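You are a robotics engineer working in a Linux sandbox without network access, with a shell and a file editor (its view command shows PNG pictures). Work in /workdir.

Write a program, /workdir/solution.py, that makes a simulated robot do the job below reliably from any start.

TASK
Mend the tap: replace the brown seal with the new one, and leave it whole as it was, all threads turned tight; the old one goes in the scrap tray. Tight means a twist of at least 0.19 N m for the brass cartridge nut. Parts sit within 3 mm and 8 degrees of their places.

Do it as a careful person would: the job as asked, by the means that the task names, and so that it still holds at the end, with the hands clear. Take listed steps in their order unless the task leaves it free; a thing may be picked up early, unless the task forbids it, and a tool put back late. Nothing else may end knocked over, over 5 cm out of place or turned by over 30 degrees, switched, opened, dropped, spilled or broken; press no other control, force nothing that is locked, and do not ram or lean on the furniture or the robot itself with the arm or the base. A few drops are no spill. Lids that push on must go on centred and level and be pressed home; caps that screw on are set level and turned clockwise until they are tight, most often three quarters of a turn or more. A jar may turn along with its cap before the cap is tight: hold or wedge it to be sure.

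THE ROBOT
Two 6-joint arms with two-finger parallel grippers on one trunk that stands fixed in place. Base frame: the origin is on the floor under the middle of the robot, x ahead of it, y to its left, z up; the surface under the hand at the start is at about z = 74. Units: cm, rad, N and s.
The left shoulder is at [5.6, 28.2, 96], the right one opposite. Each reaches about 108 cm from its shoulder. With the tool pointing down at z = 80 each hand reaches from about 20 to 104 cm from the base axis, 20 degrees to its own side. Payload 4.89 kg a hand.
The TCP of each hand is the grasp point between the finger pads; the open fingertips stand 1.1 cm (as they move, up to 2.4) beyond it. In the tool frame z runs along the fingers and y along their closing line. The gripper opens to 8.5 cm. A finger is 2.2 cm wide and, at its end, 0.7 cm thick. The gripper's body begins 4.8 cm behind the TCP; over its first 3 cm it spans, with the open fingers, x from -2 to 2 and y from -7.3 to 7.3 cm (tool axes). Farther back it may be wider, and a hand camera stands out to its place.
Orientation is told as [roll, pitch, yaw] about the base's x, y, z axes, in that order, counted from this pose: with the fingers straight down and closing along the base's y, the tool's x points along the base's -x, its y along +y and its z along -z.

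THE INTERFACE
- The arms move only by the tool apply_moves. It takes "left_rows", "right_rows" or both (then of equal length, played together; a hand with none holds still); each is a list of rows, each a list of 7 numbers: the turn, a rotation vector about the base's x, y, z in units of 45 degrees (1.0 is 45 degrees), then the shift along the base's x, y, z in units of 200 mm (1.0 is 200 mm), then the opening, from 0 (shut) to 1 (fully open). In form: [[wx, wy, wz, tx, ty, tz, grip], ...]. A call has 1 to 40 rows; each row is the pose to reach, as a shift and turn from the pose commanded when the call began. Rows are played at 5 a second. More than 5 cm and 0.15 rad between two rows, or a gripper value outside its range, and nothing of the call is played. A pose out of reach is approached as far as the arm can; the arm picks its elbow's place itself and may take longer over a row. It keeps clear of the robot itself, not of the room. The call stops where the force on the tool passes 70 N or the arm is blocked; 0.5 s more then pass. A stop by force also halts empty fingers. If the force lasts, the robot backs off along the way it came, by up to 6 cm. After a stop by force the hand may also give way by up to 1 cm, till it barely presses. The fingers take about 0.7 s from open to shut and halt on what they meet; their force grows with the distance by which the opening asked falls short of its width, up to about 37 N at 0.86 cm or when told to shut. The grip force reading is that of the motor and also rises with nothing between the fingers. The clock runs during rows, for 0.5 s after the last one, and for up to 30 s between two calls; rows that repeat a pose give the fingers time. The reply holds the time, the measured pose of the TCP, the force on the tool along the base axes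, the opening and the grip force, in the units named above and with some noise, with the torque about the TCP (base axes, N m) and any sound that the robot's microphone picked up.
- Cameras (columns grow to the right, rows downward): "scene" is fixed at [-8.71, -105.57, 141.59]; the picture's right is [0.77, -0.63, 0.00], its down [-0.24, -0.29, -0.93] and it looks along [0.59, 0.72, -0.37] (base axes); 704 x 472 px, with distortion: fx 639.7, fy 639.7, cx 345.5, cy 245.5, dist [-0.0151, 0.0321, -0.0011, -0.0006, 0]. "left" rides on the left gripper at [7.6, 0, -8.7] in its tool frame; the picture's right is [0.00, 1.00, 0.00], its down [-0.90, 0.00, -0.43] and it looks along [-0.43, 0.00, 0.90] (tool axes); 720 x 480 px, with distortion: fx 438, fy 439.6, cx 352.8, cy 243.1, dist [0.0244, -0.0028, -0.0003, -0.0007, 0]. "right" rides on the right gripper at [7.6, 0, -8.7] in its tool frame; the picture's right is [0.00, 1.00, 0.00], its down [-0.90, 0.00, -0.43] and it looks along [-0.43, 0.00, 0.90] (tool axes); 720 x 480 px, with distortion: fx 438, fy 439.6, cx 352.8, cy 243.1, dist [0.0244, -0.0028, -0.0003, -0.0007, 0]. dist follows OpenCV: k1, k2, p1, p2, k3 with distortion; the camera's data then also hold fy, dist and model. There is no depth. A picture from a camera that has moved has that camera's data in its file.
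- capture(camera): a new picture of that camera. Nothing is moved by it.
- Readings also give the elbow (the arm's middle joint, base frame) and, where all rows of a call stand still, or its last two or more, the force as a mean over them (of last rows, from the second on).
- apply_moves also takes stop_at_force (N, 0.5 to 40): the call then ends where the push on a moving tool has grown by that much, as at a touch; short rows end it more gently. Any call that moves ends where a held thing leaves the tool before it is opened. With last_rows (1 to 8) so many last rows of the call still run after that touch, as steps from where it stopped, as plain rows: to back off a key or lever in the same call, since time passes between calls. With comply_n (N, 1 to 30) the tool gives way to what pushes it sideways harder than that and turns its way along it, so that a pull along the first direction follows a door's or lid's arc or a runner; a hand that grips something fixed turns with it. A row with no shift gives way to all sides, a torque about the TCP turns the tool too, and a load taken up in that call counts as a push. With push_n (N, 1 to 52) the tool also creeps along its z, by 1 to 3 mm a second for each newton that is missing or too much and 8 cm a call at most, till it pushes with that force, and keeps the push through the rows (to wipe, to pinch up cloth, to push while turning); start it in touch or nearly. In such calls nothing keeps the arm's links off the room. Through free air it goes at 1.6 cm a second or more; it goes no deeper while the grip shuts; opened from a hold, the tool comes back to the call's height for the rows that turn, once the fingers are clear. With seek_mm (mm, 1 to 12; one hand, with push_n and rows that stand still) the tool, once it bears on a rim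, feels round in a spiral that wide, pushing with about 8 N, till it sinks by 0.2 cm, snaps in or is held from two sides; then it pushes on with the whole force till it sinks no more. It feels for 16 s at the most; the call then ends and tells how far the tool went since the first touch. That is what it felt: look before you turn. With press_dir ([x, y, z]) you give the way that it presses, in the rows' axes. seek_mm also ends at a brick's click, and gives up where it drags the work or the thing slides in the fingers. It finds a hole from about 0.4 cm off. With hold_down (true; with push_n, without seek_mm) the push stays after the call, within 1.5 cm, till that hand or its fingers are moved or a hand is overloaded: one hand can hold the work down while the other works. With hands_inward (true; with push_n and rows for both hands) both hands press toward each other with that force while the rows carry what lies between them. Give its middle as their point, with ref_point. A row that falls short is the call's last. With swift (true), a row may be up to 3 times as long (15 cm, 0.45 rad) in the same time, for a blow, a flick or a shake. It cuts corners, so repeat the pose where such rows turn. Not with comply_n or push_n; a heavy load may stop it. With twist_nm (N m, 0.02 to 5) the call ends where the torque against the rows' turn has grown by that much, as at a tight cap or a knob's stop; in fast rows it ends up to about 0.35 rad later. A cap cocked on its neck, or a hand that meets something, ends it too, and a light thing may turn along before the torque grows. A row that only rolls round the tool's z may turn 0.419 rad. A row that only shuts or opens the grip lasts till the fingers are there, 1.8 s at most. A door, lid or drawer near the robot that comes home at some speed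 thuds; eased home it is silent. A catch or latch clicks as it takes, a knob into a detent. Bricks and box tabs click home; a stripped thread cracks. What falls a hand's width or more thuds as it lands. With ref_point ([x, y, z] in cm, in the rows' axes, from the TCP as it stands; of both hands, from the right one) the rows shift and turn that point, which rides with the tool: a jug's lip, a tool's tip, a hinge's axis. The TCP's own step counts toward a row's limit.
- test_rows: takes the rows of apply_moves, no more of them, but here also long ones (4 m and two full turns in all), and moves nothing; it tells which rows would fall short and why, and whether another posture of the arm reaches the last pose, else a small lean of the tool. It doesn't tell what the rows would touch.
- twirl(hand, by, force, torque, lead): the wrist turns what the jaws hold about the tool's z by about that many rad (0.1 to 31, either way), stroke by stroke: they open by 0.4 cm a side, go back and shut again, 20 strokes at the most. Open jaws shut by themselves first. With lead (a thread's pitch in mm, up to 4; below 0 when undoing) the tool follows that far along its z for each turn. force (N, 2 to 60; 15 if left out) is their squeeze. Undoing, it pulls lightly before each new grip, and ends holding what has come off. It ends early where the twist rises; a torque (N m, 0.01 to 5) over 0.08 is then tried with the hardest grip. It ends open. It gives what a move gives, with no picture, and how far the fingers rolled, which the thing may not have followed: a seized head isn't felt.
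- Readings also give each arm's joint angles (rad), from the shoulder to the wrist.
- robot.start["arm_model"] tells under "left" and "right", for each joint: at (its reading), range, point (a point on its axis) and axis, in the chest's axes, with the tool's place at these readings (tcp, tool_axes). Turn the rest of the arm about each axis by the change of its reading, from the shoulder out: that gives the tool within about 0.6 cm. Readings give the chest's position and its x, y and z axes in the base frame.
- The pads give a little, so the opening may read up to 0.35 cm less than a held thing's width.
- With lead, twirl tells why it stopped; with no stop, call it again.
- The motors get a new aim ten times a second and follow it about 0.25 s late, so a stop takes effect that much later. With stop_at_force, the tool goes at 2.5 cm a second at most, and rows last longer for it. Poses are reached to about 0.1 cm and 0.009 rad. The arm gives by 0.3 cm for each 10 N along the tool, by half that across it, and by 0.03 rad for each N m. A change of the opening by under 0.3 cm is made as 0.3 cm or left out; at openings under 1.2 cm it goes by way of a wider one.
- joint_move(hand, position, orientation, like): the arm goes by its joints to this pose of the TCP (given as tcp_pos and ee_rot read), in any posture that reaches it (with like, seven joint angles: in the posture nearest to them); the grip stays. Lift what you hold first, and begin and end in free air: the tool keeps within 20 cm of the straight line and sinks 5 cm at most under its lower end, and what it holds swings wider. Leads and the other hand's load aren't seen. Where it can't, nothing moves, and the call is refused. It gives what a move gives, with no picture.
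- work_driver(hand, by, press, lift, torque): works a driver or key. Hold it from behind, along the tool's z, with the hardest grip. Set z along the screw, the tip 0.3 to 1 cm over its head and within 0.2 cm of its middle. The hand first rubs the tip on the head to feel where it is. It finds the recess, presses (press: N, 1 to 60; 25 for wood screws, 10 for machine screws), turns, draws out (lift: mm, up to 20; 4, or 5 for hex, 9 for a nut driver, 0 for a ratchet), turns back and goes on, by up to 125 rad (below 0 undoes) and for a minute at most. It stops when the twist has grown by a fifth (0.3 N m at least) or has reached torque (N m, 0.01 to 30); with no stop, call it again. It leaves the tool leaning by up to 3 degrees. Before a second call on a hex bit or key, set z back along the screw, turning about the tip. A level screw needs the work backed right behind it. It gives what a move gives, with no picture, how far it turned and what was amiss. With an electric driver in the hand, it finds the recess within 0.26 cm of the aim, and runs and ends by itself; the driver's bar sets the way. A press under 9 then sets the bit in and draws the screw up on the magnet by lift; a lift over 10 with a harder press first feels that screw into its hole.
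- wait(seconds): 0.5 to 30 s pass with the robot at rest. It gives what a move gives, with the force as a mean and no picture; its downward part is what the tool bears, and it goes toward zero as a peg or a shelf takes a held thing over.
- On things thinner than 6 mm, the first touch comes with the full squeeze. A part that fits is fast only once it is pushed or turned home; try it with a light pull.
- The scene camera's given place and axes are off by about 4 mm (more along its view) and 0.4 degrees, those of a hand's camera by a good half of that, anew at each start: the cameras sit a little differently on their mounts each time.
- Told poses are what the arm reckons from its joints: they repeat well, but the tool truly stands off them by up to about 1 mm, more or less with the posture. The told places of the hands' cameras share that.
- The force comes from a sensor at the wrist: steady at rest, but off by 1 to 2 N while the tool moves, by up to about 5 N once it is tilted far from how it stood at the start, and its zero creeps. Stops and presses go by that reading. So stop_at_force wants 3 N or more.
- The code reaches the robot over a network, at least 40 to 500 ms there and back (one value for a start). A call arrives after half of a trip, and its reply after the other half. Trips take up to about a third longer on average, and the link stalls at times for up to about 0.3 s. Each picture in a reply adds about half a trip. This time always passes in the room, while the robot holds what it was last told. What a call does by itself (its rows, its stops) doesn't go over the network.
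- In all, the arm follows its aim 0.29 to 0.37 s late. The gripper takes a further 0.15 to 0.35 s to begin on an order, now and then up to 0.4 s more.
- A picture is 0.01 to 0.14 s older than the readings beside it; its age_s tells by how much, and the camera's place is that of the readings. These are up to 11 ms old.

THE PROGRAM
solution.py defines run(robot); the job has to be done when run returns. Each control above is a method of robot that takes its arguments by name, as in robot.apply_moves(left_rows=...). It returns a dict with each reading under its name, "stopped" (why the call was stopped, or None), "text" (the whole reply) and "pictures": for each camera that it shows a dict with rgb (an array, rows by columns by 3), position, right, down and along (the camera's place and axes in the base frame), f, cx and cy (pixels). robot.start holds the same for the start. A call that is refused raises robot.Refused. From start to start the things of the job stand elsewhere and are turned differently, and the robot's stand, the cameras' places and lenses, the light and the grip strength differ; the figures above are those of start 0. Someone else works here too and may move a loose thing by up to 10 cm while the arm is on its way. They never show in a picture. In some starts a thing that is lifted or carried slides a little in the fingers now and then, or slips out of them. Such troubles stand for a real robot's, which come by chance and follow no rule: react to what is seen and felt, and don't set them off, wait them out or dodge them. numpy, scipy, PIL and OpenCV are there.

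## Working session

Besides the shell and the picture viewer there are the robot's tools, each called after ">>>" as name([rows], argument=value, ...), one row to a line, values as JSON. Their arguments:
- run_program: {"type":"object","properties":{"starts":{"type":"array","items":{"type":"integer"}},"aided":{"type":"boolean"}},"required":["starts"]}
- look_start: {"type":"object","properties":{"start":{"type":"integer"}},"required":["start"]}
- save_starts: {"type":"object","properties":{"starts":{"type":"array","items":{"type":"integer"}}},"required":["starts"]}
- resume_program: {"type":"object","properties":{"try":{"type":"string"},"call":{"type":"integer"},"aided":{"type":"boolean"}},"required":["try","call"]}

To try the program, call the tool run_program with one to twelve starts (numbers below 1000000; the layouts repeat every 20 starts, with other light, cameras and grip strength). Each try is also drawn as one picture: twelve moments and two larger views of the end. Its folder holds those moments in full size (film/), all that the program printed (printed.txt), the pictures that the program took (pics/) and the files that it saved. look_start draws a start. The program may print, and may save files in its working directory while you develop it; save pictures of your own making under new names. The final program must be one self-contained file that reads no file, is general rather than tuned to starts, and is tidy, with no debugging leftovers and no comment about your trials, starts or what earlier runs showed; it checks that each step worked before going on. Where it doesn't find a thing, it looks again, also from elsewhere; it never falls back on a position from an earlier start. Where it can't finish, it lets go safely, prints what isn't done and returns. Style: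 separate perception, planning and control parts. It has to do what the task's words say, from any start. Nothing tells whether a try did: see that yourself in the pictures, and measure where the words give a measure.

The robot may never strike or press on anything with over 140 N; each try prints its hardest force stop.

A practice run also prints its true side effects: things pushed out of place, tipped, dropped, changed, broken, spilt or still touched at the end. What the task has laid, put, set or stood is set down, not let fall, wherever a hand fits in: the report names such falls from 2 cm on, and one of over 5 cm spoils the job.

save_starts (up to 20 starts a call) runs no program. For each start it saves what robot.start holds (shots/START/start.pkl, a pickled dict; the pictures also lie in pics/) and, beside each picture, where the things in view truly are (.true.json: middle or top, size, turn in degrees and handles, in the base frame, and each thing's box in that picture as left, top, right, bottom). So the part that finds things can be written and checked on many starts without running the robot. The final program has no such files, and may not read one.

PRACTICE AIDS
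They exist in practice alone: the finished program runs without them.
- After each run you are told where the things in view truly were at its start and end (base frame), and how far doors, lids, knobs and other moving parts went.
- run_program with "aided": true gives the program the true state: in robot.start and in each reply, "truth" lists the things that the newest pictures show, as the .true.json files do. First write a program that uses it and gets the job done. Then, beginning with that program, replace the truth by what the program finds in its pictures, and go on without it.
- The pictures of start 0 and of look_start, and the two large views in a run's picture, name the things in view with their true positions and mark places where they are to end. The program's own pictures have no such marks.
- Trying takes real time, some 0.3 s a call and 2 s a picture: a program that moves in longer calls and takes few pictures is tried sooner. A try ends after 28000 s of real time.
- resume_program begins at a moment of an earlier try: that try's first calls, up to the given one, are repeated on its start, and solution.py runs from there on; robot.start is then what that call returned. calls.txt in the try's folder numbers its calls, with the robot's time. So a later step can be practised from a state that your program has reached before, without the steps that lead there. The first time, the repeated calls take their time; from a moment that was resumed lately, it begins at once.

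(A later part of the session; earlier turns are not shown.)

```bash
cd /workdir; cat src/a_head.py src/c_plan.py
```

```text
"""Mends the tap: strips it, swaps the brown seal for the new one and builds it up again.

Lengths are in cm and angles in rad, in the base frame. A heading is a direction on the table,
counted from the x axis. A hand's angles are its (yaw, pitch, roll); at yaw 0 its camera is on the
robot's side, and a positive pitch leans the hand away from its camera's side, camera on top.
"""

from contextlib import suppress
from dataclasses import dataclass, replace
from functools import partial

import cv2
import numpy as np
from scipy.spatial.transform import Rotation

TABLE = 74.0
PLATE_TOP = TABLE + 1.2
TRAY_FLOOR = TABLE + 0.4
RAIL_TOP = TABLE + 1.4
THREAD_TOP = TABLE + 10.5
TAP_TOP = TABLE + 16.0
OPEN = 8.5


def toward(heading):
    return np.array([np.cos(heading), np.sin(heading)])


def wrap(angle):
    return (angle + np.pi) % (2 * np.pi) - np.pi


def distance(a, b):
    return np.linalg.norm(np.subtract(a, b), axis=-1)


def grid(*axes):
    return np.stack(np.meshgrid(*axes, indexing="ij"), -1).reshape(-1, len(axes))


def tool_axes(yaw, pitch=0.0, roll=0.0):
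    return Rotation.from_euler("xyz", [roll, pitch, yaw]).as_matrix() @ np.diag([-1.0, 1.0, -1.0])


def finger_points(opening):
    """Corners of the two fingers with their links, in the tool frame."""
    tip = 2.4 - 1.3 * (opening / OPEN) ** 2.5
    inner = opening / 2
    outline = [(1.1, inner, tip), (1.1, inner + 0.8, tip), (1.2, inner, tip - 3.7),
               (1.4, inner + 1.9, tip - 3.7), (2.0, inner + 2.8, -4.8), (2.0, inner + 3.0, -6.5)]
    return [np.array([(sx * x, sy * y, z) for x, y, z in outline for sx in (-1, 1)]) for sy in (-1, 1)]


# ======================================================================================
# Planning
# ======================================================================================

@dataclass(frozen=True)
class Grip:
    """Where the fingers take a thing."""
    width: float
    height: float           # of the TCP above the thing's underside, with the hand upright
    reach: float = 0.0      # from the thing's axis, along its arm
    aside: float = 0.0      # from the thing's axis, to the left of its arm
    close_to: float = 0.0   # the opening to ask for; rubber is only squashed so far

    @property
    def opening(self):
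        return min(self.width + 2.0, OPEN)


@dataclass(frozen=True, eq=False)
class Thing:
    name: str
    pattern: tuple
    radius: float
    height: float
    grips: tuple = ()       # the first is the one for fitting it
    seat: float = TABLE     # height of its underside on the tap
    slot: tuple = (0, 0)    # where it is best laid down, from the tap
    arm: float = 0.0        # length of its arm, from its axis
    roll: float = 0.0       # how far it has rolled over, about its heading

    def upturned(self, pattern, grip):
        return replace(self, roll=np.pi, pattern=pattern, grips=(grip,))

    def on_its_side(self, pattern, grip):
        return replace(self, roll=np.pi / 2, pattern=pattern, grips=(grip,), height=2 * self.radius)


LEVER = Thing("lever", LEVER_TOP, 2.2, 2.55, (Grip(4.4, 2.6), Grip(2.0, 3.0, 4.5)), TABLE + 13.45, (-19, -9), 8.8)
DOME = Thing("dome", DOME_TOP, 2.8, 3.6, (Grip(5.6, 3.0),), TABLE + 9.55, (-17, 21))
NUT = Thing("nut", NUT_TOP, 2.45, 3.0, (Grip(4.9, 3.05),), TABLE + 9.5, (-23, 1))
BEARING = Thing("bearing ring", WHITE_RING, 2.6, 0.7, (Grip(5.2, 2.17),), TABLE + 8.8, (-13, 1))
SPOUT = Thing("spout", SPOUT_TOP, 2.6, 3.5, (Grip(2.6, 3.2, 5.0), Grip(2.6, 3.2, 9.0)), TABLE + 5.3, (-13, 11), 11.8)
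OLD_SEAL = Thing("old seal", BROWN_RING, 2.65, 0.7, (Grip(5.3, 2.15, close_to=3.2),), TABLE + 4.6, (-25, 23))
NEW_SEAL = replace(OLD_SEAL, name="new seal", pattern=BLACK_RING, slot=(-20, -18))
SCRAP_TRAY = Thing("scrap tray", TRAY, 6.0, 2.4)
SEAL_REST = Thing("seal rest", REST, 3.5, 1.4)
STACK = (LEVER, DOME, NUT, BEARING, SPOUT)

# Where a thing may hang on the column short of its seat.
PERCHES = {DOME: NUT.seat + NUT.height, **dict.fromkeys((BEARING, SPOUT, OLD_SEAL, NEW_SEAL), THREAD_TOP)}

# The forms in which a part may lie after a fall.
FALLEN = {
    LEVER: (LEVER.upturned(LEVER_BOTTOM, Grip(2.0, 2.5, 4.0)),
            *(LEVER.on_its_side(pattern, Grip(0.7, 2.9, 4.0, aside)) for aside, pattern in LEVER_SIDE.items())),
    DOME: (DOME.upturned(DOME_BOTTOM, DOME.grips[0]), DOME.on_its_side(DOME_SIDE, Grip(5.6, 3.8))),
    NUT: (NUT.upturned(NUT_BOTTOM, NUT.grips[0]), NUT.on_its_side(NUT_SIDE, Grip(4.9, 3.5))),
    SPOUT: (SPOUT.upturned(SPOUT_BOTTOM, Grip(2.6, 2.5, 5.0)),
            *(SPOUT.on_its_side(pattern, Grip(1.4, 3.0, 5.0, aside)) for aside, pattern in SPOUT_SIDE.items())),
}

BOXES = {SCRAP_TRAY: (17.0, 12.0, TRAY_FLOOR), SEAL_REST: (9.0, 7.0, RAIL_TOP)}
PLATE_SIZE = np.array([11.0, 14.0])
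FRONT, BACK = -42.0, 7.0    # from the tap along x: the bench's front edge, and where leaflets may stand
SAFE = TAP_TOP + 5.0    # at this height of the TCP, the hand and its load pass over everything
HIGH = TAP_TOP + 19.0
MEETING = np.array([50.0, 0.0, TAP_TOP + 22])   # where a part passes from hand to hand
LOOK_GAP = 7.0      # a face this far below the TCP lies in the middle of the hand's picture
MARGIN = 0.8        # the least gap between the hand and what it is not to touch
SCAN = 22.0         # half the side of the square that one look from high up covers
REACH = 85.0        # from the shoulder's upright axis, with the hand pointing down
LEAN = 0.9          # the pitch at which the fingers reach a seal past the column
ON_COLUMN, AT_THE_TIPS = (0.6, 0, 0.7), (-0.33, 0, 1.5)     # where a seal sits between leaning fingers
WRIST_RANGE = 2.7   # the yaw that the wrist allows to either side of the arm's own heading


def recognise(view, thing, levels, centre, reach):
    """The best match of a thing, upright or fallen, at any of the levels. A barrel's cues are the least telling."""
    matches = [replace(detect(view, (form or thing).pattern, level, centre, reach), fallen=form)
               for form in (None, *FALLEN.get(thing, ())) for level in levels]
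    return max(matches, key=lambda match: match.score - 0.2 * np.sin((match.fallen or thing).roll))


def hand_points(opening):
    """Points on the outside of the fingers, the gripper's body and the camera, in the tool frame."""
    body = [(*4.4 * toward(angle), z) for angle in np.arange(8) * np.pi / 4 for z in (-7.8, -12, -17)]
    return np.vstack([*finger_points(opening), grid([-2, 2], [-3, 0, 3], [-4.8]), body,
                      grid([5.5, 10.0], [-2.5, 0, 2.5], [-7, -11])])


@dataclass(frozen=True)
class Hold:
    """How a thing sits in a hand: the hand's yaw from the thing's heading, and its pitch."""
    grip: Grip
    turn: float = np.pi
    pitch: float = 0.0

    def hand_pose(self, xy, level, heading):
        """The TCP and the angles for the thing at this place. A leaning pad bears with its lower corner."""
        angles = np.array([heading + self.turn, self.pitch, 0.0])
        tip = finger_points(self.grip.close_to or self.grip.width)[0][0, 2]
        point = [*xy + self.grip.reach * toward(heading) + self.grip.aside * toward(heading + np.pi / 2),
                 level + self.grip.height - tip + 0.3 * abs(np.sin(self.pitch))]
        return point - tool_axes(*angles) @ [-0.8 * np.sign(self.pitch), 0, tip], angles


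def leaning_pose(xy, level, yaw, in_hand, pitch=LEAN):
    """The TCP and the angles for a level seal at xy, with its middle at `in_hand` in the tool frame."""
    angles = (yaw, pitch, 0)
    return np.array([*xy, level + OLD_SEAL.height / 2]) - tool_axes(*angles) @ in_hand, angles


def cylinder(x, y, radius, *heights):
    return np.array([(*(x, y) + radius * toward(angle), z) for angle in np.arange(8) * np.pi / 4 for z in heights])


def posts_of(thing, place):
    """A thing as upright cylinders (x, y, radius, bottom, top)."""
    heights = (place.level, place.level + thing.height)
    if thing in BOXES:
        length, width, _ = BOXES[thing]
        along, across = toward(place.heading), toward(place.heading + np.pi / 2)
        spots = grid(np.linspace(-1, 1, 9) * (length / 2 - 0.6), np.linspace(-1, 1, 7) * (width / 2 - 0.6))
        if thing is SCRAP_TRAY:
            spots = spots[(np.abs(spots) > 0.9 * spots.max(0)).any(1)]
        return [(*place.xy + a * along + b * across, 0.8, *heights) for a, b in spots]
    arm = [(*place.xy + step * toward(place.heading), 1.4, *heights) for step in np.arange(3.0, thing.arm - 0.5, 1.0)]
    return [(*place.xy, thing.radius, *heights), *arm]


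class Bench:
    """What is known of the bench: the tap's axis, its parts' headings, and where things were last seen."""

    def __init__(self, tap):
        self.tap = tap
        self.headings = {}
        self.places = {}
        self.handled = set()    # the things that may have left their seats
        self.misses = []        # the grips and yaws that have failed since a thing was last picked up

    def seat_of(self, part):
        return Sighting(self.tap, part.seat, self.headings.get(part, np.pi), 1.0)

    def lies_in(self, box, xy, margin):
        if box not in self.places:
            return False
        place, (length, width, _) = self.places[box], BOXES[box]
        offset = np.abs([(xy - place.xy) @ toward(place.heading + turn) for turn in (0, np.pi / 2)])
        return bool(np.all(offset < np.array([length, width]) / 2 - margin))

    def level(self, xy):
        """The height of the surface that bears a thing at xy."""
        for box, margin in ((SCRAP_TRAY, 0.5), (SEAL_REST, 2.0)):
            if self.lies_in(box, xy, margin):
                return BOXES[box][2]
        return PLATE_TOP if np.all(np.abs(xy - self.tap) < PLATE_SIZE / 2) else TABLE

    def levels_on_tap(self, thing):
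        """The heights at which a thing may be on the column, from the top down."""
        return [PERCHES[thing], thing.seat] if thing in self.handled and thing in PERCHES else [thing.seat]

    def posts(self, but):
        """The tap's column and the known things as upright cylinders (x, y, radius, bottom, top)."""
        things = [posts_of(thing, place) for thing, place in self.places.items() if thing not in but]
        return np.vstack([[(*self.tap, 2.8, PLATE_TOP, TAP_TOP)], *things])

    def solids(self, thing):
        """Corner points of what may hide a thing, or be mistaken for it."""
        harmless = [*BOXES, thing] if thing in STACK else [*BOXES, OLD_SEAL, NEW_SEAL]
        return [cylinder(*post) for post in self.posts(harmless)]

    def surroundings(self, depth):
        """Corner points of tiles that cover the floor before the bench, and all from `depth` behind the tap."""
        corners = grid([FRONT - 40, FRONT - 20, depth, depth + 20], np.arange(-80, 80, 20), [0])
        return [np.array([*self.tap, TABLE]) + corner + grid([0, 20], [0, 20], [0]) for corner in corners]

    def gap(self, points, but):
        """The least distance from the points to anything but the given thing."""
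        posts = self.posts([but])
        beside = distance(points[:, None, :2], posts[:, :2]) - posts[:, 2]
        return np.maximum(beside, points[:, None, 2] - posts[:, 4]).min()

    def hand_gap(self, tcp, angles, opening, but):
        return self.gap(tcp + hand_points(opening) @ tool_axes(*angles).T, but)


def bearing(shoulder, point):
    return np.arctan2(*(point[:2] - shoulder)[::-1])


def in_reach(shoulder, xy):
    """Whether an arm can work at xy; close to the other shoulder, the arms would meet."""
    return distance(xy, shoulder) < REACH and distance(xy, shoulder * (1, -1)) > 27


def wrist_allows(shoulder, point, yaw):
    return abs(wrap(yaw - bearing(shoulder, point))) < WRIST_RANGE


def plan_look(bench, shoulder, thing, place):
    """The TCP and the angles for a close look at a thing: as low as LOOK_GAP where there is room."""
    best = place.heading + np.pi if thing.arm else 0.0
    lowest = place.level + thing.height + (20.0 if thing is SCRAP_TRAY else LOOK_GAP)
    for z in (lowest, max(lowest, TAP_TOP + 4)):
        for turn in (0, 0.8, -0.8, 1.6, -1.6):
            tcp, yaw = np.array([*place.xy, z]), best + turn
            if wrist_allows(shoulder, tcp, yaw) and bench.hand_gap(tcp, (yaw, 0, 0), OPEN, thing) > MARGIN:
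                return tcp, (yaw, 0, 0)
    return np.array([*place.xy, TAP_TOP + 10]), (0, 0, 0)


def plan_survey(shoulder, xy):
    """Three poses from which the camera looks at a spot at a slant, each from another side."""
    yaws = bearing(shoulder, xy) + np.array([-1.9, 0, 1.9])
    return [(np.array([*xy - 4.5 * toward(yaw), SAFE]), (yaw, 0, 0)) for yaw in yaws]


def fitting_hold(bench, shoulder, part, place):
    """The hold in which a part goes on the tap, if it can be had where the part lies."""
    hold = Hold(part.grips[0])
    if place.fallen or place.level != TABLE or not in_reach(shoulder, place.xy):
        return None
    if plan_look(bench, shoulder, part, place)[0][2] > TABLE + part.height + LOOK_GAP + 0.1:
        return None
    for heading in [place.heading] if part.arm else np.pi + np.linspace(0, np.pi / 2, 4):
        tcp, angles = hold.hand_pose(place.xy, place.level, heading)
        if not wrist_allows(shoulder, tcp, angles[0]) or bench.hand_gap(tcp, angles, hold.grip.opening, part) < MARGIN:
            return None
    return hold


def any_hold(bench, shoulder, thing, place):
    """The hold that keeps the hand clearest of other things and has failed the least."""
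    def merit(hold):
        tcp, angles = hold.hand_pose(place.xy, place.level, place.heading)
        if not wrist_allows(shoulder, tcp, angles[0]):
            return -np.inf
        gap = min(bench.hand_gap(tcp, angles, hold.grip.opening, thing), 1.5)
        misses = sum(grip == hold.grip and abs(np.sin(yaw - angles[0])) < 0.45 for grip, yaw in bench.misses)
        return gap - misses - abs(hold.pitch) - 0.3 * thing.grips.index(hold.grip) - 0.05 * abs(wrap(angles[0]))

    if thing.arm:
        turns = (np.pi, 0.0)
    elif 0 < thing.roll < np.pi:
        turns = (np.pi / 2, -np.pi / 2)
    else:
        turns = np.arange(24) * np.pi / 12
    pitches = (0.0,) if thing.roll else (0.0, 0.5, -0.5)
    return max((Hold(grip, turn, pitch) for grip in thing.grips for turn in turns for pitch in pitches), key=merit)


def plan_handover(part, form, hold, side):
    """How a fallen part passes to the other hand, which is to hold it upright; `side` is 1 from the left hand.

    Each hand leans by half of the part's roll, on a diagonal that keeps both wrists from lining up.
    The giver holds the part by its arm; where there is none, the two pairs of fingers cross.
    Gives the giver's pose, the taker's pose and the taker's hold.
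    """
    def presenting(thing, how, angles):
        tcp, upright = how.hand_pose(np.zeros(2), -thing.height / 2, 0.0)
        return MEETING + tool_axes(*angles) @ tool_axes(*upright).T @ tcp, angles

    yaw, lean = side * np.pi / 4, form.roll / 2
    taken = Hold(Grip(2 * part.radius, min(part.height, 3.0)), hold.turn if part.arm else np.pi)
    giving = (yaw, 0, -side * lean) if part.arm else (-yaw, -lean, 0)
    return presenting(form, hold, giving), presenting(part, taken, (yaw, 0, side * lean)), taken


def free_slot(bench, shoulder, part, hold):
    """A place in front of the tap, back from the edge and as near to the part's own slot as there is room.

    A part of the tap is put where the arm with the given shoulder can take it again for fitting.
    """
    def merit(place):
        posts = np.array(posts_of(part, place))
        room = bench.gap(np.c_[posts[:, :2], np.full(len(posts), TABLE)], part) - part.radius
        tcp, angles = hold.hand_pose(place.xy, TABLE, place.heading)
        gap = bench.hand_gap(tcp, angles, hold.grip.opening, part)
        brink = posts[:, 0].min() - bench.tap[0] - FRONT
        detour = distance(place.xy, bench.tap + part.slot)
        return 10 * min(room, 3.0) + 20 * min(gap, 1.5) + 2 * min(brink, 10) - detour

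    heading = np.pi if part.arm else -hold.turn + (np.pi / 2 if hold.pitch > 0 else 0)
    spots = np.vstack([part.slot, grid(np.arange(-30, -11, 2), np.arange(-20, 25, 2))])
    places = sorted((Sighting(bench.tap + spot, TABLE, heading, 1.0) for spot in spots), key=merit, reverse=True)
    usable = (place for place in places if part not in STACK or fitting_hold(bench, shoulder, part, place))
    return next(usable, places[0])


def way_out(bench, thing, place):
    """A short shift that takes a thing away from all others."""
    shifts = [4.0 * toward(angle) for angle in np.arange(12) * np.pi / 6]
    return max(shifts, key=lambda shift: bench.gap(np.array([[*place.xy + shift, TABLE]]), thing))


def plan_search(bench, thing):
    """Where to look down from: where the thing was last seen, round the tap, all over the bench, and last behind.

    Each look is a spot, the hand's yaw, the middle of the square to scan, and how far behind the tap to scan it.
    """
    around = [(-14, 0, 0), (-30, -2, 1), (-5, 0, 0), (-12, 24, 0), (-32, 20, 1), (2, 20, 0),
              (0, -18, 0), (-14, -26, 0), (-32, -16, -1), (-32, 12, -1)]
    looks = [(*bench.places[thing].xy - bench.tap - (5, 0), 0, BACK)] if thing in bench.places else []
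    looks += [(*look, BACK) for look in around] + [(3, y, 0, BACK + 14) for y in (8, -8, 26, -26)]
    for x, y, quarters, depth in looks:
        yaw = quarters * np.pi / 2
        middle = np.clip((x, y) + 6 * toward(yaw), (FRONT + SCAN, SCAN - 46), (BACK + 12 - SCAN, 46 - SCAN))
        yield bench.tap + (x, y), yaw, bench.tap + middle, depth
```

```bash
cd /workdir; sed -n 1,330p src/d_ctl.py
```

```text
# ======================================================================================
# Control
# ======================================================================================

class Setback(Exception):
    """A step went wrong in a way that another try can put right."""


class Missing(Setback):
    """A search of the whole bench did not find a thing."""


class Failure(Exception):
    """A step can't be done, and the job ends there."""


class Lapse(Failure):
    """A step can't be done, but the others can."""


def row_shares(rows, settle):
    """For each row of a call, the share of the way that it has come; the last `settle` rows stand still."""
    count = int(np.clip(np.ceil(rows), 1, 40 - settle))
    return np.minimum(np.arange(1, count + settle + 1) / count, 1)[:, None]


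class Arm:
    """One arm with its gripper and camera.

    Each move lands a little off the pose commanded, and the next is counted from the commanded pose.
    So that pose is kept track of (`aim`, `aim_axes`) beside the measured one (`tcp`, `axes`).
    """

    def __init__(self, robot, side):
        self.robot, self.side = robot, side
        start = robot.start
        self.shoulder = np.array(start["chest position"][:2]) + start["arm_model"][side]["point"][0][:2]
        self.waiting = np.array([40.0, np.sign(self.shoulder[1]) * 55, HIGH + 3])
        self.outward = np.sign(self.shoulder[1]) * np.pi / 2    # the heading to the arm's own side
        self.angles = np.array(start[side + "_ee_rot"][::-1], float)
        self.opening = OPEN
        self.load = None            # the grip in which it holds something
        self.bias = np.zeros(2)     # the camera's error in a close look, along the tool's x and y
        self._read(start)
        self.aim, self.aim_axes = self.tcp, self.axes

    def _read(self, reply):
        side = self.side
        self.tcp = np.array(reply[side + "_tcp_pos"])
        self.force, self.torque = np.array(reply[side + "_force"]), np.array(reply[side + "_torque"])
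        self.axes = tool_axes(*reply[side + "_ee_rot"][::-1])
        self.width, self.squeeze = reply[side + "_grip_width"], reply[side + "_grip_force"]
        self.stopped = reply.get("stopped") or ""
        self.heard = " ".join(line for line in reply.get("text", "").splitlines() if "heard" in line)

    def _play(self, turns, shifts, **options):
        rows = [[*turn / (np.pi / 4), *shift / 20, self.opening / OPEN] for turn, shift in zip(turns, shifts)]
        self._read(self.robot.apply_moves(**{self.side + "_rows": np.array(rows).tolist()}, **options))
        aim, aim_axes = self.aim + shifts[-1], Rotation.from_rotvec(turns[-1]).as_matrix() @ self.aim_axes
        fell_short = self.stopped or distance(self.tcp, aim) > 2.5 or np.abs(self.axes - aim_axes).max() > 0.1
        self.aim, self.aim_axes = (self.tcp, self.axes) if fell_short else (aim, aim_axes)
        if self.load and not self.holds(self.load):
            self.let_go()
            raise Setback("it slipped out of the fingers")

    def holds(self, grip):
        return self.squeeze > 1.2 if grip.close_to else abs(self.width - grip.width) < 0.25

    def shift(self, by, step=3.0, settle=1, **options):
        shares = row_shares(np.linalg.norm(by) / step, settle)
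        self._play(shares * np.zeros(3), shares * np.array(by, float), **options)

    def rise(self, by, **options):
        self.shift([0, 0, by], **options)

    def _glide(self, tcp, angles, step):
        turn = angles - self.angles
        slack = Rotation.from_matrix(self.aim_axes @ tool_axes(*self.angles).T).as_rotvec()
        rows = max(distance(tcp, self.aim) / step, (np.abs(turn).sum() + np.linalg.norm(slack)) / 0.125)
        shares = row_shares(rows, 1)
        path = self.angles + shares * turn
        rotations = Rotation.from_rotvec((1 - shares) * slack).as_matrix() @ [tool_axes(*point) for point in path]
        try:
            self._play(Rotation.from_matrix(rotations @ self.aim_axes.T).as_rotvec(), shares * (tcp - self.aim))
        finally:
            self.angles = path[np.abs(rotations - self.aim_axes).sum((1, 2)).argmin()]

    def move(self, tcp, angles=None, step=3.0, within=0.3):
        """Goes straight to a pose through free air."""
        tcp, angles = np.array(tcp, float), np.array(self.angles if angles is None else angles, float)
        while np.abs(angles - self.angles).sum() > 2.8:
            share = 2.4 / np.abs(angles - self.angles).sum()
            self.move(self.aim + share * (tcp - self.aim), self.angles + share * (angles - self.angles), step, 3.0)
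        for _ in range(3):
            self._glide(tcp, angles, step)
            if self.stopped and "left the tool" not in self.stopped:
                raise Setback(f"the {self.side} arm was stopped on its way")
            if distance(self.tcp, tcp) < within and np.abs(self.angles - angles).max() < 0.02:
                self.aim = self.aim + 0.2 * (self.tcp - self.aim)
                return
            self.aim = self.tcp
        raise Setback(f"the {self.side} arm can't get there")

    def lift_clear(self, step=3.0):
        self.move([*self.aim[:2], SAFE], step=step)

    def travel(self, tcp, angles, opening=None, within=0.3):
        """Goes up, over and down to a pose."""
        tcp, angles = np.array(tcp, float), np.array(angles, float)
        ahead = bearing(self.shoulder, tcp)
        angles[0] = ahead + np.clip(wrap(angles[0] - ahead), -WRIST_RANGE, WRIST_RANGE)
        if distance(tcp[:2], self.aim[:2]) > 1.5 or np.abs(angles - self.angles).max() > 0.2:
            if self.aim[2] < SAFE - 0.5:
                self.lift_clear()
            self.opening = opening or self.opening
            if tcp[2] < SAFE - 0.5:
                self.move([*tcp[:2], SAFE], angles)
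        self.opening = opening or self.opening
        self.move(tcp, angles, 3.0 if tcp[2] > SAFE - 0.5 else 2.0, within)

    def touch_down(self, z, force=5.0, step=0.4):
        """Goes down to z, or till it touches; tells whether it touched."""
        self.rise(z - self.aim[2], step=step, stop_at_force=force)
        return bool(self.stopped)

    def roll(self, angle, step=0.41, **options):
        """Turns the upright hand about its own axis; gives the yaw it went through."""
        shares = row_shares(abs(angle) / step, 1)
        before = self.angles[0]
        try:
            self._play(-shares * angle * self.aim_axes[:, 2], shares * np.zeros(3), **options)
        finally:
            middle = before + angle / 2
            self.angles[0] = middle + wrap(np.arctan2(-self.aim_axes[1, 0], -self.aim_axes[0, 0]) - middle)
        return self.angles[0] - before

    def swing(self, centre, angle):
        """Carries the hand round an upright axis."""
        turns, radius = row_shares(abs(angle) / 0.04, 1) * [0, 0, angle], self.aim - [*centre, 0]
        self.angles[0] += angle
        self._play(turns, Rotation.from_rotvec(turns).apply(radius) - radius)

    def set_fingers(self, opening):
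        self.load, self.opening = None, opening
        self.shift([0, 0, 0], settle=2)

    def let_go(self):
        self.set_fingers(self.load.opening)

    def try_to_take(self, grip):
        """Shuts the fingers; opens them again unless they meet what the grip expects."""
        for _ in range(2 if grip.close_to else 1):
            self.set_fingers(grip.close_to)
        if self.holds(grip):
            self.load = grip
        else:
            self.set_fingers(grip.opening)
        return self.load is not None

    def take(self, grip):
        if not self.try_to_take(grip):
            raise Setback("the fingers did not find it")

    def look(self, hidden=()):
        picture = self.robot.capture(camera=self.side)["pictures"][self.side]
        fingers = [self.tcp + finger @ self.axes.T for finger in finger_points(self.width)]
        return View({**picture, "position": picture["position"] - self.axes[:, :2] @ self.bias}, [*hidden, *fingers])

    def back_out(self):
        back = -8 * self.aim_axes[:, 2]
        self.move(self.aim + back, step=1.5)
        self.move(self.aim + back, (0, 0, 0))
        self.retreat()

    def retreat(self):
        if distance(self.tcp, self.waiting) > 3:
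            self.move([*self.aim[:2], max(self.aim[2], HIGH - 5)])
            self.travel(self.waiting, (0, 0, 0), OPEN, within=3)


TRIES = 10
LIKELY, SURE = 0.38, 0.5        # the least scores of a match, to follow it up and to rely on it
SLIDE = 1.2                     # how far a part may have slid in the fingers and still count as seated
STROKE = (-1.95, 2.65)          # the yaws between which the hand turns the nut
THREAD, LEAD = 8 * np.pi, 0.15 / (2 * np.pi)
TIGHT = 0.38                    # N m, twice what is asked
PECKS = [0.22 * ring * toward(angle + ring) for ring in (1, 2) for angle in np.arange(5) * 2 * np.pi / 5]


class Mender:
    """The steps of the job."""

    def __init__(self, robot):
        self.right, self.left = Arm(robot, "right"), Arm(robot, "left")
        self.bench = None

    def other(self, arm):
        return self.left if arm is self.right else self.right

    def use(self, arm):
        self.other(arm).retreat()
        return arm

    def arm_for(self, xy):
        return self.use(self.right if in_reach(self.right.shoulder, xy) else self.left)

    def persist(self, name, step):
        """Runs a step, again after each setback."""
        for _ in range(TRIES):
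            try:
                return step()
            except Setback as setback:
                print(f"Trying again to {name}: {setback}.")
                self.free_hands()
        raise Failure("too many setbacks")

    # ---------------------------------------------------------------- looking

    def find_tap(self):
        """Finds the tap's axis and its lever's heading. Two opposite looks cancel the camera's error."""
        arm = self.use(self.right)
        for spot in np.array([(55, -3), (50, -30), (45, 20), (35, -10), (70, -10)]):
            arm.travel([*spot, HIGH], (0, 0, 0), OPEN)
            overview = arm.look()
            plate = detect(overview, PLATE, PLATE_TOP, spot + (8, 0), 35)
            if plate.score < 0.25:
                continue
            arm.travel([*plate.xy, HIGH - 5], (0, 0, 0))
            lever = detect(arm.look(), LEVER.pattern, LEVER.seat, plate.xy, 6)
            if lever.score > 0.3:
                break
        else:
            raise Failure("the tap is nowhere to be seen")
        looks = []
        for yaw in (-np.pi / 2, np.pi / 2):
            arm.travel([*lever.xy, TAP_TOP + LOOK_GAP], (yaw, 0, 0))
            looks.append(detect(arm.look(), LEVER.pattern, LEVER.seat, lever.xy, 2))
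        if min(look.score for look in looks) < 0.3 or distance(looks[0].xy, looks[1].xy) > 1.8:
            raise Setback("the looks at the lever disagree")
        self.bench = bench = Bench((looks[0].xy + looks[1].xy) / 2)
        arm.bias = arm.axes[:2, :2].T @ (looks[1].xy - bench.tap)
        bench.headings[LEVER] = looks[0].heading + wrap(looks[1].heading - looks[0].heading) / 2
        for box in BOXES:
            sighting = detect(overview, box.pattern, TABLE, bench.tap, 42)
            if sighting.score > 0.35:
                bench.places[box] = sighting

    def see_on_tap(self, part, level):
        """Looks at the lever or the spout on the tap, from straight over its arm; None if it is not there."""
        arm, tap = self.use(self.right), self.bench.tap
        heading = self.bench.headings.get(part, self.bench.headings[LEVER])
        for _ in range(5):
            arm.travel([*tap, TAP_TOP + LOOK_GAP], (heading + np.pi, 0, 0), OPEN)
            view = arm.look()
            if part is LEVER:
                seen = detect(view, part.pattern, level, tap, 2)
            else:
                seen = sighting_at(view, [SPOUT_ARM], best_heading(view, [SPOUT_ARM], tap, level))
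            if seen.score > SURE and abs(wrap(seen.heading - heading)) < 0.1:
                return seen
            heading = seen.heading if seen.score > 0.3 else heading - 1.25
        return None

    def see_spout(self):
        """Looks at the spout on its seat; the first look tells how it is to stand in the end."""
        spout = self.see_on_tap(SPOUT, SPOUT.seat)
        if spout is None:
            raise Setback("the spout can't be made out")
        self.bench.headings.setdefault(SPOUT, spout.heading)
        self.bench.places[SPOUT] = spout
        return spout

    def look_closely(self, thing, place):
        """Follows a thing till a close look agrees with the one before it."""
        bench = self.bench
        for _ in range(5):
            arm = self.arm_for(place.xy)
            arm.travel(*plan_look(bench, arm.shoulder, thing, place), OPEN)
            level = TABLE if thing in BOXES else bench.level(place.xy)
            latest = detect(arm.look(bench.solids(thing)), thing.pattern, level, place.xy, 11)
            if latest.score < SURE:
                return None
            turned = thing.arm and abs(wrap(latest.heading - place.heading)) >= 0.2
            agrees = distance(latest.xy, place.xy) < 0.7 and not turned
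            place = bench.places[thing] = latest
            if agrees:
                return place
        return None

    def make_out(self, part, place):
        """Tells from three sides in which form a part lies."""
        arm, views = self.arm_for(place.xy), Survey()
        for pose in plan_survey(arm.shoulder, place.xy):
            arm.travel(*pose, OPEN)
            views.append(arm.look(self.bench.solids(part)))
        return recognise(views, part, np.linspace(TABLE, PLATE_TOP, 3), place.xy, 4)

    def follow_up(self, thing, guess):
        """Checks a match from high up; None if it was false. A picture on a leaflet fails in a survey."""
        behind = guess.xy[0] > self.bench.tap[0] + BACK and thing not in BOXES
        if thing in FALLEN or behind:
            place = self.make_out(thing, guess)
            if place.score < LIKELY and behind:
                return None
            if place.score > LIKELY and thing in FALLEN and (place.fallen or place.level != TABLE):
                return place
        return self.look_closely(thing, guess)

    def find(self, thing):
        """Where a thing lies on the bench."""
        bench, decoys = self.bench, []
        if thing in bench.places and (place := self.look_closely(thing, bench.places[thing])):
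            return place
        for spot, yaw, middle, depth in plan_search(bench, thing):
            arm = self.arm_for(spot)
            arm.travel([*spot, HIGH - 4], (yaw, 0, 0), OPEN)
            view = arm.look(bench.solids(thing) + decoys + ([] if thing in BOXES else bench.surroundings(depth)))
            for _ in range(3):
                guess = recognise(view, thing, [TABLE + (0 if thing in BOXES else 0.5)], middle, SCAN)
                if guess.score < LIKELY:
                    break
                with suppress(Setback):
                    if place := self.follow_up(thing, guess):
                        return place
                decoys.append(cylinder(*guess.xy, thing.radius, TABLE, TABLE + thing.height))
                view.hide(decoys[-1])
        bench.places.pop(thing, None)
        raise Missing(f"the {thing.name} is nowhere to be seen")

    # ---------------------------------------------------------------- handling
```

```bash
cd /workdir; sed -n 331,700p src/d_ctl.py
```

```text
    def reach_for(self, arm, hold, place):
        """Brings the open fingers round a thing."""
        tcp, angles = hold.hand_pose(place.xy, place.level, place.heading)
        arm.travel(tcp + [0, 0, 4.5], angles, hold.grip.opening)
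        arm.touch_down(tcp[2], 6.0, 0.5)

    def lay_down(self, arm, hold, place):
        tcp, angles = hold.hand_pose(place.xy, place.level, place.heading)
        arm.travel(tcp + [0, 0, 5.0], angles)
        arm.touch_down(tcp[2] - 1.0, 4.0, 0.3)
        arm.let_go()
        arm.rise(6.0)

    def park(self, arm, part, hold):
        self.bench.places.pop(part, None)
        slot = free_slot(self.bench, self.right.shoulder, part, hold)
        self.lay_down(arm, hold, slot)
        self.bench.places[part] = slot

    def pick_anyhow(self, thing, place):
        arm = self.arm_for(place.xy)
        self.bench.places.pop(thing, None)
        hold = any_hold(self.bench, arm.shoulder, place.fallen or thing, place)
        self.reach_for(arm, hold, place)
        self.bench.misses.append((hold.grip, arm.angles[0]))
        arm.take(hold.grip)
        if hold.grip.close_to and arm.width > hold.grip.close_to + 1:
            # Held askew, a seal does not yield and may spring out of the fingers; drawn aside, it lies flat.
            arm.rise(0.8, settle=0)
            arm.shift([*way_out(self.bench, thing, place), 0], step=1.5, stop_at_force=6)
            arm.let_go()
            self.bench.places[thing] = replace(place, xy=arm.tcp[:2])
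            raise Setback("it leans on something")
        self.bench.misses.clear()
        return arm, hold

    def hand_over(self, giver, part, form, hold):
        """Passes a fallen part to the other hand, which takes it from its upper side."""
        taker = self.other(giver)
        giving, (tcp, angles), taken = plan_handover(part, form, hold, np.sign(giver.shoulder[1]))
        giver.travel(giving[0], (giving[1][0], 0, 0))
        try:
            giver.move(*giving)
            taker.travel(tcp - 12 * tool_axes(*angles)[:, 2], angles, taken.grip.opening)
            taker.move(tcp, step=1.5)
            taker.take(taken.grip)
        except Setback:
            taker.back_out()
            if giver.load:
                self.lay_down(giver, hold, free_slot(self.bench, self.right.shoulder, part, hold))
            raise
        giver.let_go()
        giver.back_out()
        return taker, taken

    def tidy(self, part, place):
        """Moves a part from where it has come to lie to a free slot, turning it over if it has fallen."""
        arm, hold = self.pick_anyhow(part, place)
        if place.fallen:
            arm, hold = self.hand_over(arm, part, place.fallen, hold)
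        self.park(arm, part, hold)
        if place.fallen and self.make_out(part, self.bench.places[part]).fallen:
            del self.bench.places[part]
            raise Setback("it still lies the wrong way up")

    def lower(self, arm, seat, patience=25):
        """Lowers a held part over the column till the TCP is at `seat`, feeling its way past rims."""
        unloaded, centre, pecks = arm.force, arm.aim[:2], iter(PECKS)
        for _ in range(patience):
            arm.touch_down(seat - 0.7, 4.0)
            if arm.tcp[2] < seat + 0.3:
                return True
            arm.rise(-0.2, settle=2)
            push = arm.force - unloaded
            if push[2] > 2.5 and arm.tcp[2] < seat + SLIDE:
                return True
            if np.linalg.norm(push[:2]) > 1.5:
                arm.shift([*push[:2] * 0.025, 0.1])
            elif push[2] > 2.5:
                offset = next(pecks, None)
                if offset is None:
                    break
                arm.rise(0.6)
                arm.shift([*centre + offset - arm.aim[:2], 0])
        return False

    # ---------------------------------------------------------------- the nut

    def grip_nut(self, yaw, lift):
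        arm = self.right
        arm.set_fingers(NUT.grips[0].width + 1.3)
        arm.roll(yaw - arm.angles[0])
        arm.move([*self.bench.tap, NUT.seat + NUT.grips[0].height + lift], (yaw, 0, 0))
        arm.take(NUT.grips[0])

    def feel_axis(self):
        """The fingers centre the hand on the fixed nut, along their closing line."""
        for yaw, axis in ((0.0, 1), (-np.pi / 2, 0)):
            self.grip_nut(yaw, 0.0)
            self.bench.tap[axis] = self.right.tcp[axis]

    def unscrew(self):
        """Undoes the nut till it comes away with a light pull; ends holding it."""
        arm, turned = self.right, 0.0
        for stroke in range(10):
            self.grip_nut(STROKE[0], min(turned, THREAD) * LEAD)
            if stroke == 0:
                arm.roll(0.3, step=0.04)
            arm.rise(0.12)
            arm.roll(STROKE[1] - arm.angles[0])
            turned += STROKE[1] - STROKE[0]
            if turned > THREAD + 0.8:
                arm.rise(1.0, step=0.2, stop_at_force=6)
                if not arm.stopped:
                    return
        raise Failure("the nut does not come off")

    def snug_up(self, lift):
        """Takes a fresh grip and turns slowly till the twist is TIGHT; gives the nut's free angle and the twist."""
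        arm, play, firm = self.right, 0.0, 0
        self.grip_nut(STROKE[1] - 1, lift)
        unloaded = arm.torque[2]
        while play < 1.0 and firm < 5:
            turned = -arm.roll(-0.05, step=0.025)
            twist = arm.torque[2] - unloaded
            if twist > TIGHT:
                break
            if twist > 0.7 * TIGHT:     # a weak grip slips before TIGHT
                firm += 1
            else:
                play += max(turned, 0.02)
        return play, twist

    def screw_down(self):
        """Turns the nut till a fresh grip finds it tight; tells whether it went all the way down its thread."""
        arm, turned = self.right, 0.0
        for _ in range(12):
            self.grip_nut(STROKE[1], max(THREAD - turned, 0) * LEAD)
            arm.rise(-0.15)
            turned -= arm.roll(STROKE[0] - STROKE[1], twist_nm=0.15)
            if not arm.stopped:
                continue
            for _ in range(4):
                play, twist = self.snug_up(max(THREAD - turned, 0) * LEAD)
                turned += play
                if play < 0.08:
                    print(f"The nut holds a twist of {twist:.2f} N m after {turned / (2 * np.pi):.1f} turns.")
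                    return turned > THREAD - 2.0
                if play > 0.9:
                    break
        raise Failure("the nut does not get tight")

    # ---------------------------------------------------------------- stripping and building

    def grip_on_tap(self, part):
        """Takes hold of a part on the tap, whether it is on its seat or hangs above it; None if it is not there."""
        bench, arm, hold = self.bench, self.use(self.right), Hold(part.grips[0])
        for level in bench.levels_on_tap(part):
            place = self.see_on_tap(part, level) if part.arm else bench.seat_of(part)
            if place:
                self.reach_for(arm, hold, replace(place, xy=bench.tap, level=level))
                if arm.try_to_take(hold.grip):
                    bench.handled.add(part)
                    bench.places.pop(part, None)
                    return hold
        return None

    def lift_off(self, part):
        """Takes a part off the tap and lays it on the bench; False if it is not on the tap."""
        arm, untouched = self.right, part not in self.bench.handled
        hold = self.grip_on_tap(part)
        if hold is None:
            return False
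        if part is NUT:
            if untouched:
                self.feel_axis()
            self.unscrew()
        else:
            arm.rise(2.0, step=0.3)
        arm.lift_clear(1.5)
        self.park(arm, part, hold)
        return True

    def take_off(self, part):
        """Gets a part into a slot on the bench: from the tap, or from wherever a slip has left it."""
        if not self.lift_off(part):
            self.tidy(part, self.find(part))

    def pick_for_fitting(self, part):
        """Takes a part off the bench so that its place in the hand is known."""
        bench = self.bench
        for _ in range(TRIES):
            place = self.find(part)
            if hold := fitting_hold(bench, self.right.shoulder, part, place):
                break
            self.tidy(part, place)
        else:
            raise Failure(f"there is no way to take the {part.name}")
        arm, centre = self.use(self.right), place.xy
        if part.arm:
            self.reach_for(arm, hold, place)
        else:
            self.reach_for(arm, hold, replace(place, heading=1.5 * np.pi))
            arm.take(hold.grip)
            centre = arm.tcp[:2]
            arm.let_go()
            arm.roll(-arm.angles[0])
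        arm.take(hold.grip)
        bench.places.pop(part)
        return Hold(replace(hold.grip, reach=(arm.tcp[:2] - centre) @ arm.axes[:2, 0], height=arm.tcp[2] - TABLE))

    def press_lever_home(self):
        """Presses on the lever's hub till it snaps on or sinks; tells whether it did."""
        arm, home = self.right, False
        arm.set_fingers(0.0)
        arm.move([*self.bench.tap, SAFE])
        unloaded = arm.force[2]
        arm.touch_down(TAP_TOP + 1.5, 4.0, 0.25)
        touched = arm.tcp[2]
        while not home and arm.force[2] - unloaded < 32 and arm.tcp[2] > TAP_TOP + 1.0:
            arm.rise(-0.2, settle=2)
            home = "snap" in arm.heard or (arm.force[2] - unloaded > 25 and arm.tcp[2] < touched - 0.1)
        arm.lift_clear()
        return home

    def put_on(self, part):
        """Fits a part from the bench to its seat on the tap."""
        bench = self.bench
        if part not in bench.places:
            self.lift_off(part)     # a slip may have left it on the tap
        if part is LEVER:
            self.straighten_spout()
        hold, arm, seat = self.pick_for_fitting(part), self.right, bench.seat_of(part)
        tcp, angles = hold.hand_pose(seat.xy, seat.level, seat.heading)
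        arm.travel([*tcp[:2], SAFE], angles)
        rests_at = tcp[2] + {NUT: THREAD * LEAD + 0.15, LEVER: 0.15}.get(part, 0.0)
        if not self.lower(arm, rests_at):
            arm.lift_clear(1.5)
            self.park(arm, part, hold)
            raise Setback("it does not go on")
        if part is NUT and not self.screw_down():
            self.lift_off(part)
            raise Setback("it got tight too early")
        arm.let_go()
        arm.lift_clear()
        if (part is LEVER and not self.press_lever_home()) or (part.arm and not self.sits_right(part)):
            self.lift_off(part)
            raise Setback("it does not sit as it did")
        if part is SPOUT:
            bench.places[part] = seat

    def sits_right(self, part):
        seat = self.bench.seat_of(part)
        seen = self.see_on_tap(part, seat.level)
        return seen is not None and distance(seen.xy, seat.xy) < 0.3 and abs(wrap(seen.heading - seat.heading)) < 0.08

    def straighten_spout(self):
        """Swings the spout back if a knock has turned it."""
        arm, hold = self.right, Hold(SPOUT.grips[1])
        for _ in range(3):
            spout = self.see_spout()
            turn = wrap(self.bench.headings[SPOUT] - spout.heading)
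            if abs(turn) < 0.06:
                return
            self.reach_for(arm, hold, spout)
            arm.take(hold.grip)
            arm.swing(self.bench.tap, turn)
            arm.let_go()
        raise Setback("the spout does not stay as it stood")

    # ---------------------------------------------------------------- the seals

    def grip_seal_on_tap(self, arm, seal):
        """Takes a seal that is round the column, leaning past it; gives the seal's level, or None."""
        for level in self.bench.levels_on_tap(seal):
            tcp, angles = leaning_pose(self.bench.tap, level, arm.outward, ON_COLUMN)
            arm.travel([*tcp[:2], SAFE], angles, 7.5)
            arm.touch_down(tcp[2], 5.0, 0.5)
            arm.set_fingers(seal.grips[0].close_to)
            if abs(arm.width - seal.grips[0].width) < 0.3:
                self.bench.handled.add(seal)
                return level
            arm.set_fingers(7.5)
            arm.lift_clear(1.5)
        return None

    def carry_seal_off(self, arm, seal, place, yaw):
        """Draws the seal in the fingers up the column and lays it down."""
        for _ in range(4):
            arm.rise(THREAD_TOP + 3.0 - arm.tcp[2], step=0.5, stop_at_force=8)
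            if not arm.stopped:
                break
        arm.lift_clear()
        arm.take(seal.grips[0])
        tcp, angles = leaning_pose(place.xy, place.level + 4.5, yaw, AT_THE_TIPS, 0.7)
        arm.travel(tcp, angles)
        arm.load = None
        arm.touch_down(tcp[2] - 5.3, 3.5, 0.3)
        arm.set_fingers(6.3)
        arm.rise(8.0)
        self.bench.places[seal] = place

    def find_box(self, box):
        """The middle of the tray's floor, or of the rest's rails."""
        return replace(self.find(box), level=BOXES[box][2])

    def scrap_old_seal(self):
        """Gets the old seal into the tray: from the column, or from wherever a slip has left it."""
        bench, arm = self.bench, self.left
        for _ in range(TRIES):
            tray = self.find_box(SCRAP_TRAY)
            if OLD_SEAL not in bench.places and self.grip_seal_on_tap(self.use(arm), OLD_SEAL):
                self.carry_seal_off(arm, OLD_SEAL, replace(tray, xy=tray.xy - (0, 1)), arm.outward)
                continue
            if OLD_SEAL not in bench.handled:
                raise Setback("the fingers did not find it")
            try:
                place = self.find(OLD_SEAL)
            except Missing as missing:
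                raise Lapse(missing) from None
            if bench.lies_in(SCRAP_TRAY, place.xy, OLD_SEAL.radius):
                return
            self.move_seal(OLD_SEAL, place, tray)
        raise Lapse("it does not stay there")

    def move_seal(self, seal, place, goal):
        """Takes a seal off the bench to a goal, or to a slot from where the other arm can go on."""
        arm, hold = self.pick_anyhow(seal, place)
        if distance(goal.xy, arm.shoulder) > REACH + 5:
            self.park(arm, seal, hold)
        else:
            self.lay_down(arm, hold, replace(goal, heading=goal.heading - hold.turn))
            self.bench.places[seal] = goal

    def pick_new_seal(self):
        """Takes the new seal from its rest with a leaning hand; False if it is on its seat already."""
        bench, arm = self.bench, self.right
        for _ in range(TRIES):
            rest = self.find_box(SEAL_REST)
            yaw = max(wrap(rest.heading + np.array([0, np.pi])), key=lambda way: toward(way) @ (rest.xy - bench.tap))
            if NEW_SEAL in bench.handled and NEW_SEAL not in bench.places:
                level = self.grip_seal_on_tap(self.use(arm), NEW_SEAL)
                if level == NEW_SEAL.seat:
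                    return False
                if level:
                    self.carry_seal_off(arm, NEW_SEAL, rest, yaw)
            bench.places.setdefault(NEW_SEAL, rest)
            place = self.find(NEW_SEAL)
            if distance(place.xy, rest.xy) < 1.5:
                break
            self.move_seal(NEW_SEAL, place, replace(rest, heading=yaw))
        else:
            raise Failure("the new seal does not get on its rest")
        self.use(arm)
        tcp, angles = leaning_pose(place.xy, rest.level, yaw, AT_THE_TIPS)
        arm.travel(tcp + [0, 0, 4.5], angles, 7.0)
        arm.touch_down(tcp[2], 4.0)
        arm.take(NEW_SEAL.grips[0])
        bench.handled.add(NEW_SEAL)
        bench.places.pop(NEW_SEAL)
        arm.rise(1.5, step=0.3)
        return True

    def centre_by_touch(self, arm):
        """Centres the held seal, by touching the cartridge with its inside from four sides."""
        for way in np.eye(3)[[0, 1]]:
            middle, touches = arm.aim, []
            for sign in (1, -1):
                arm.shift(sign * 1.1 * way, step=0.07, stop_at_force=3.5)
```

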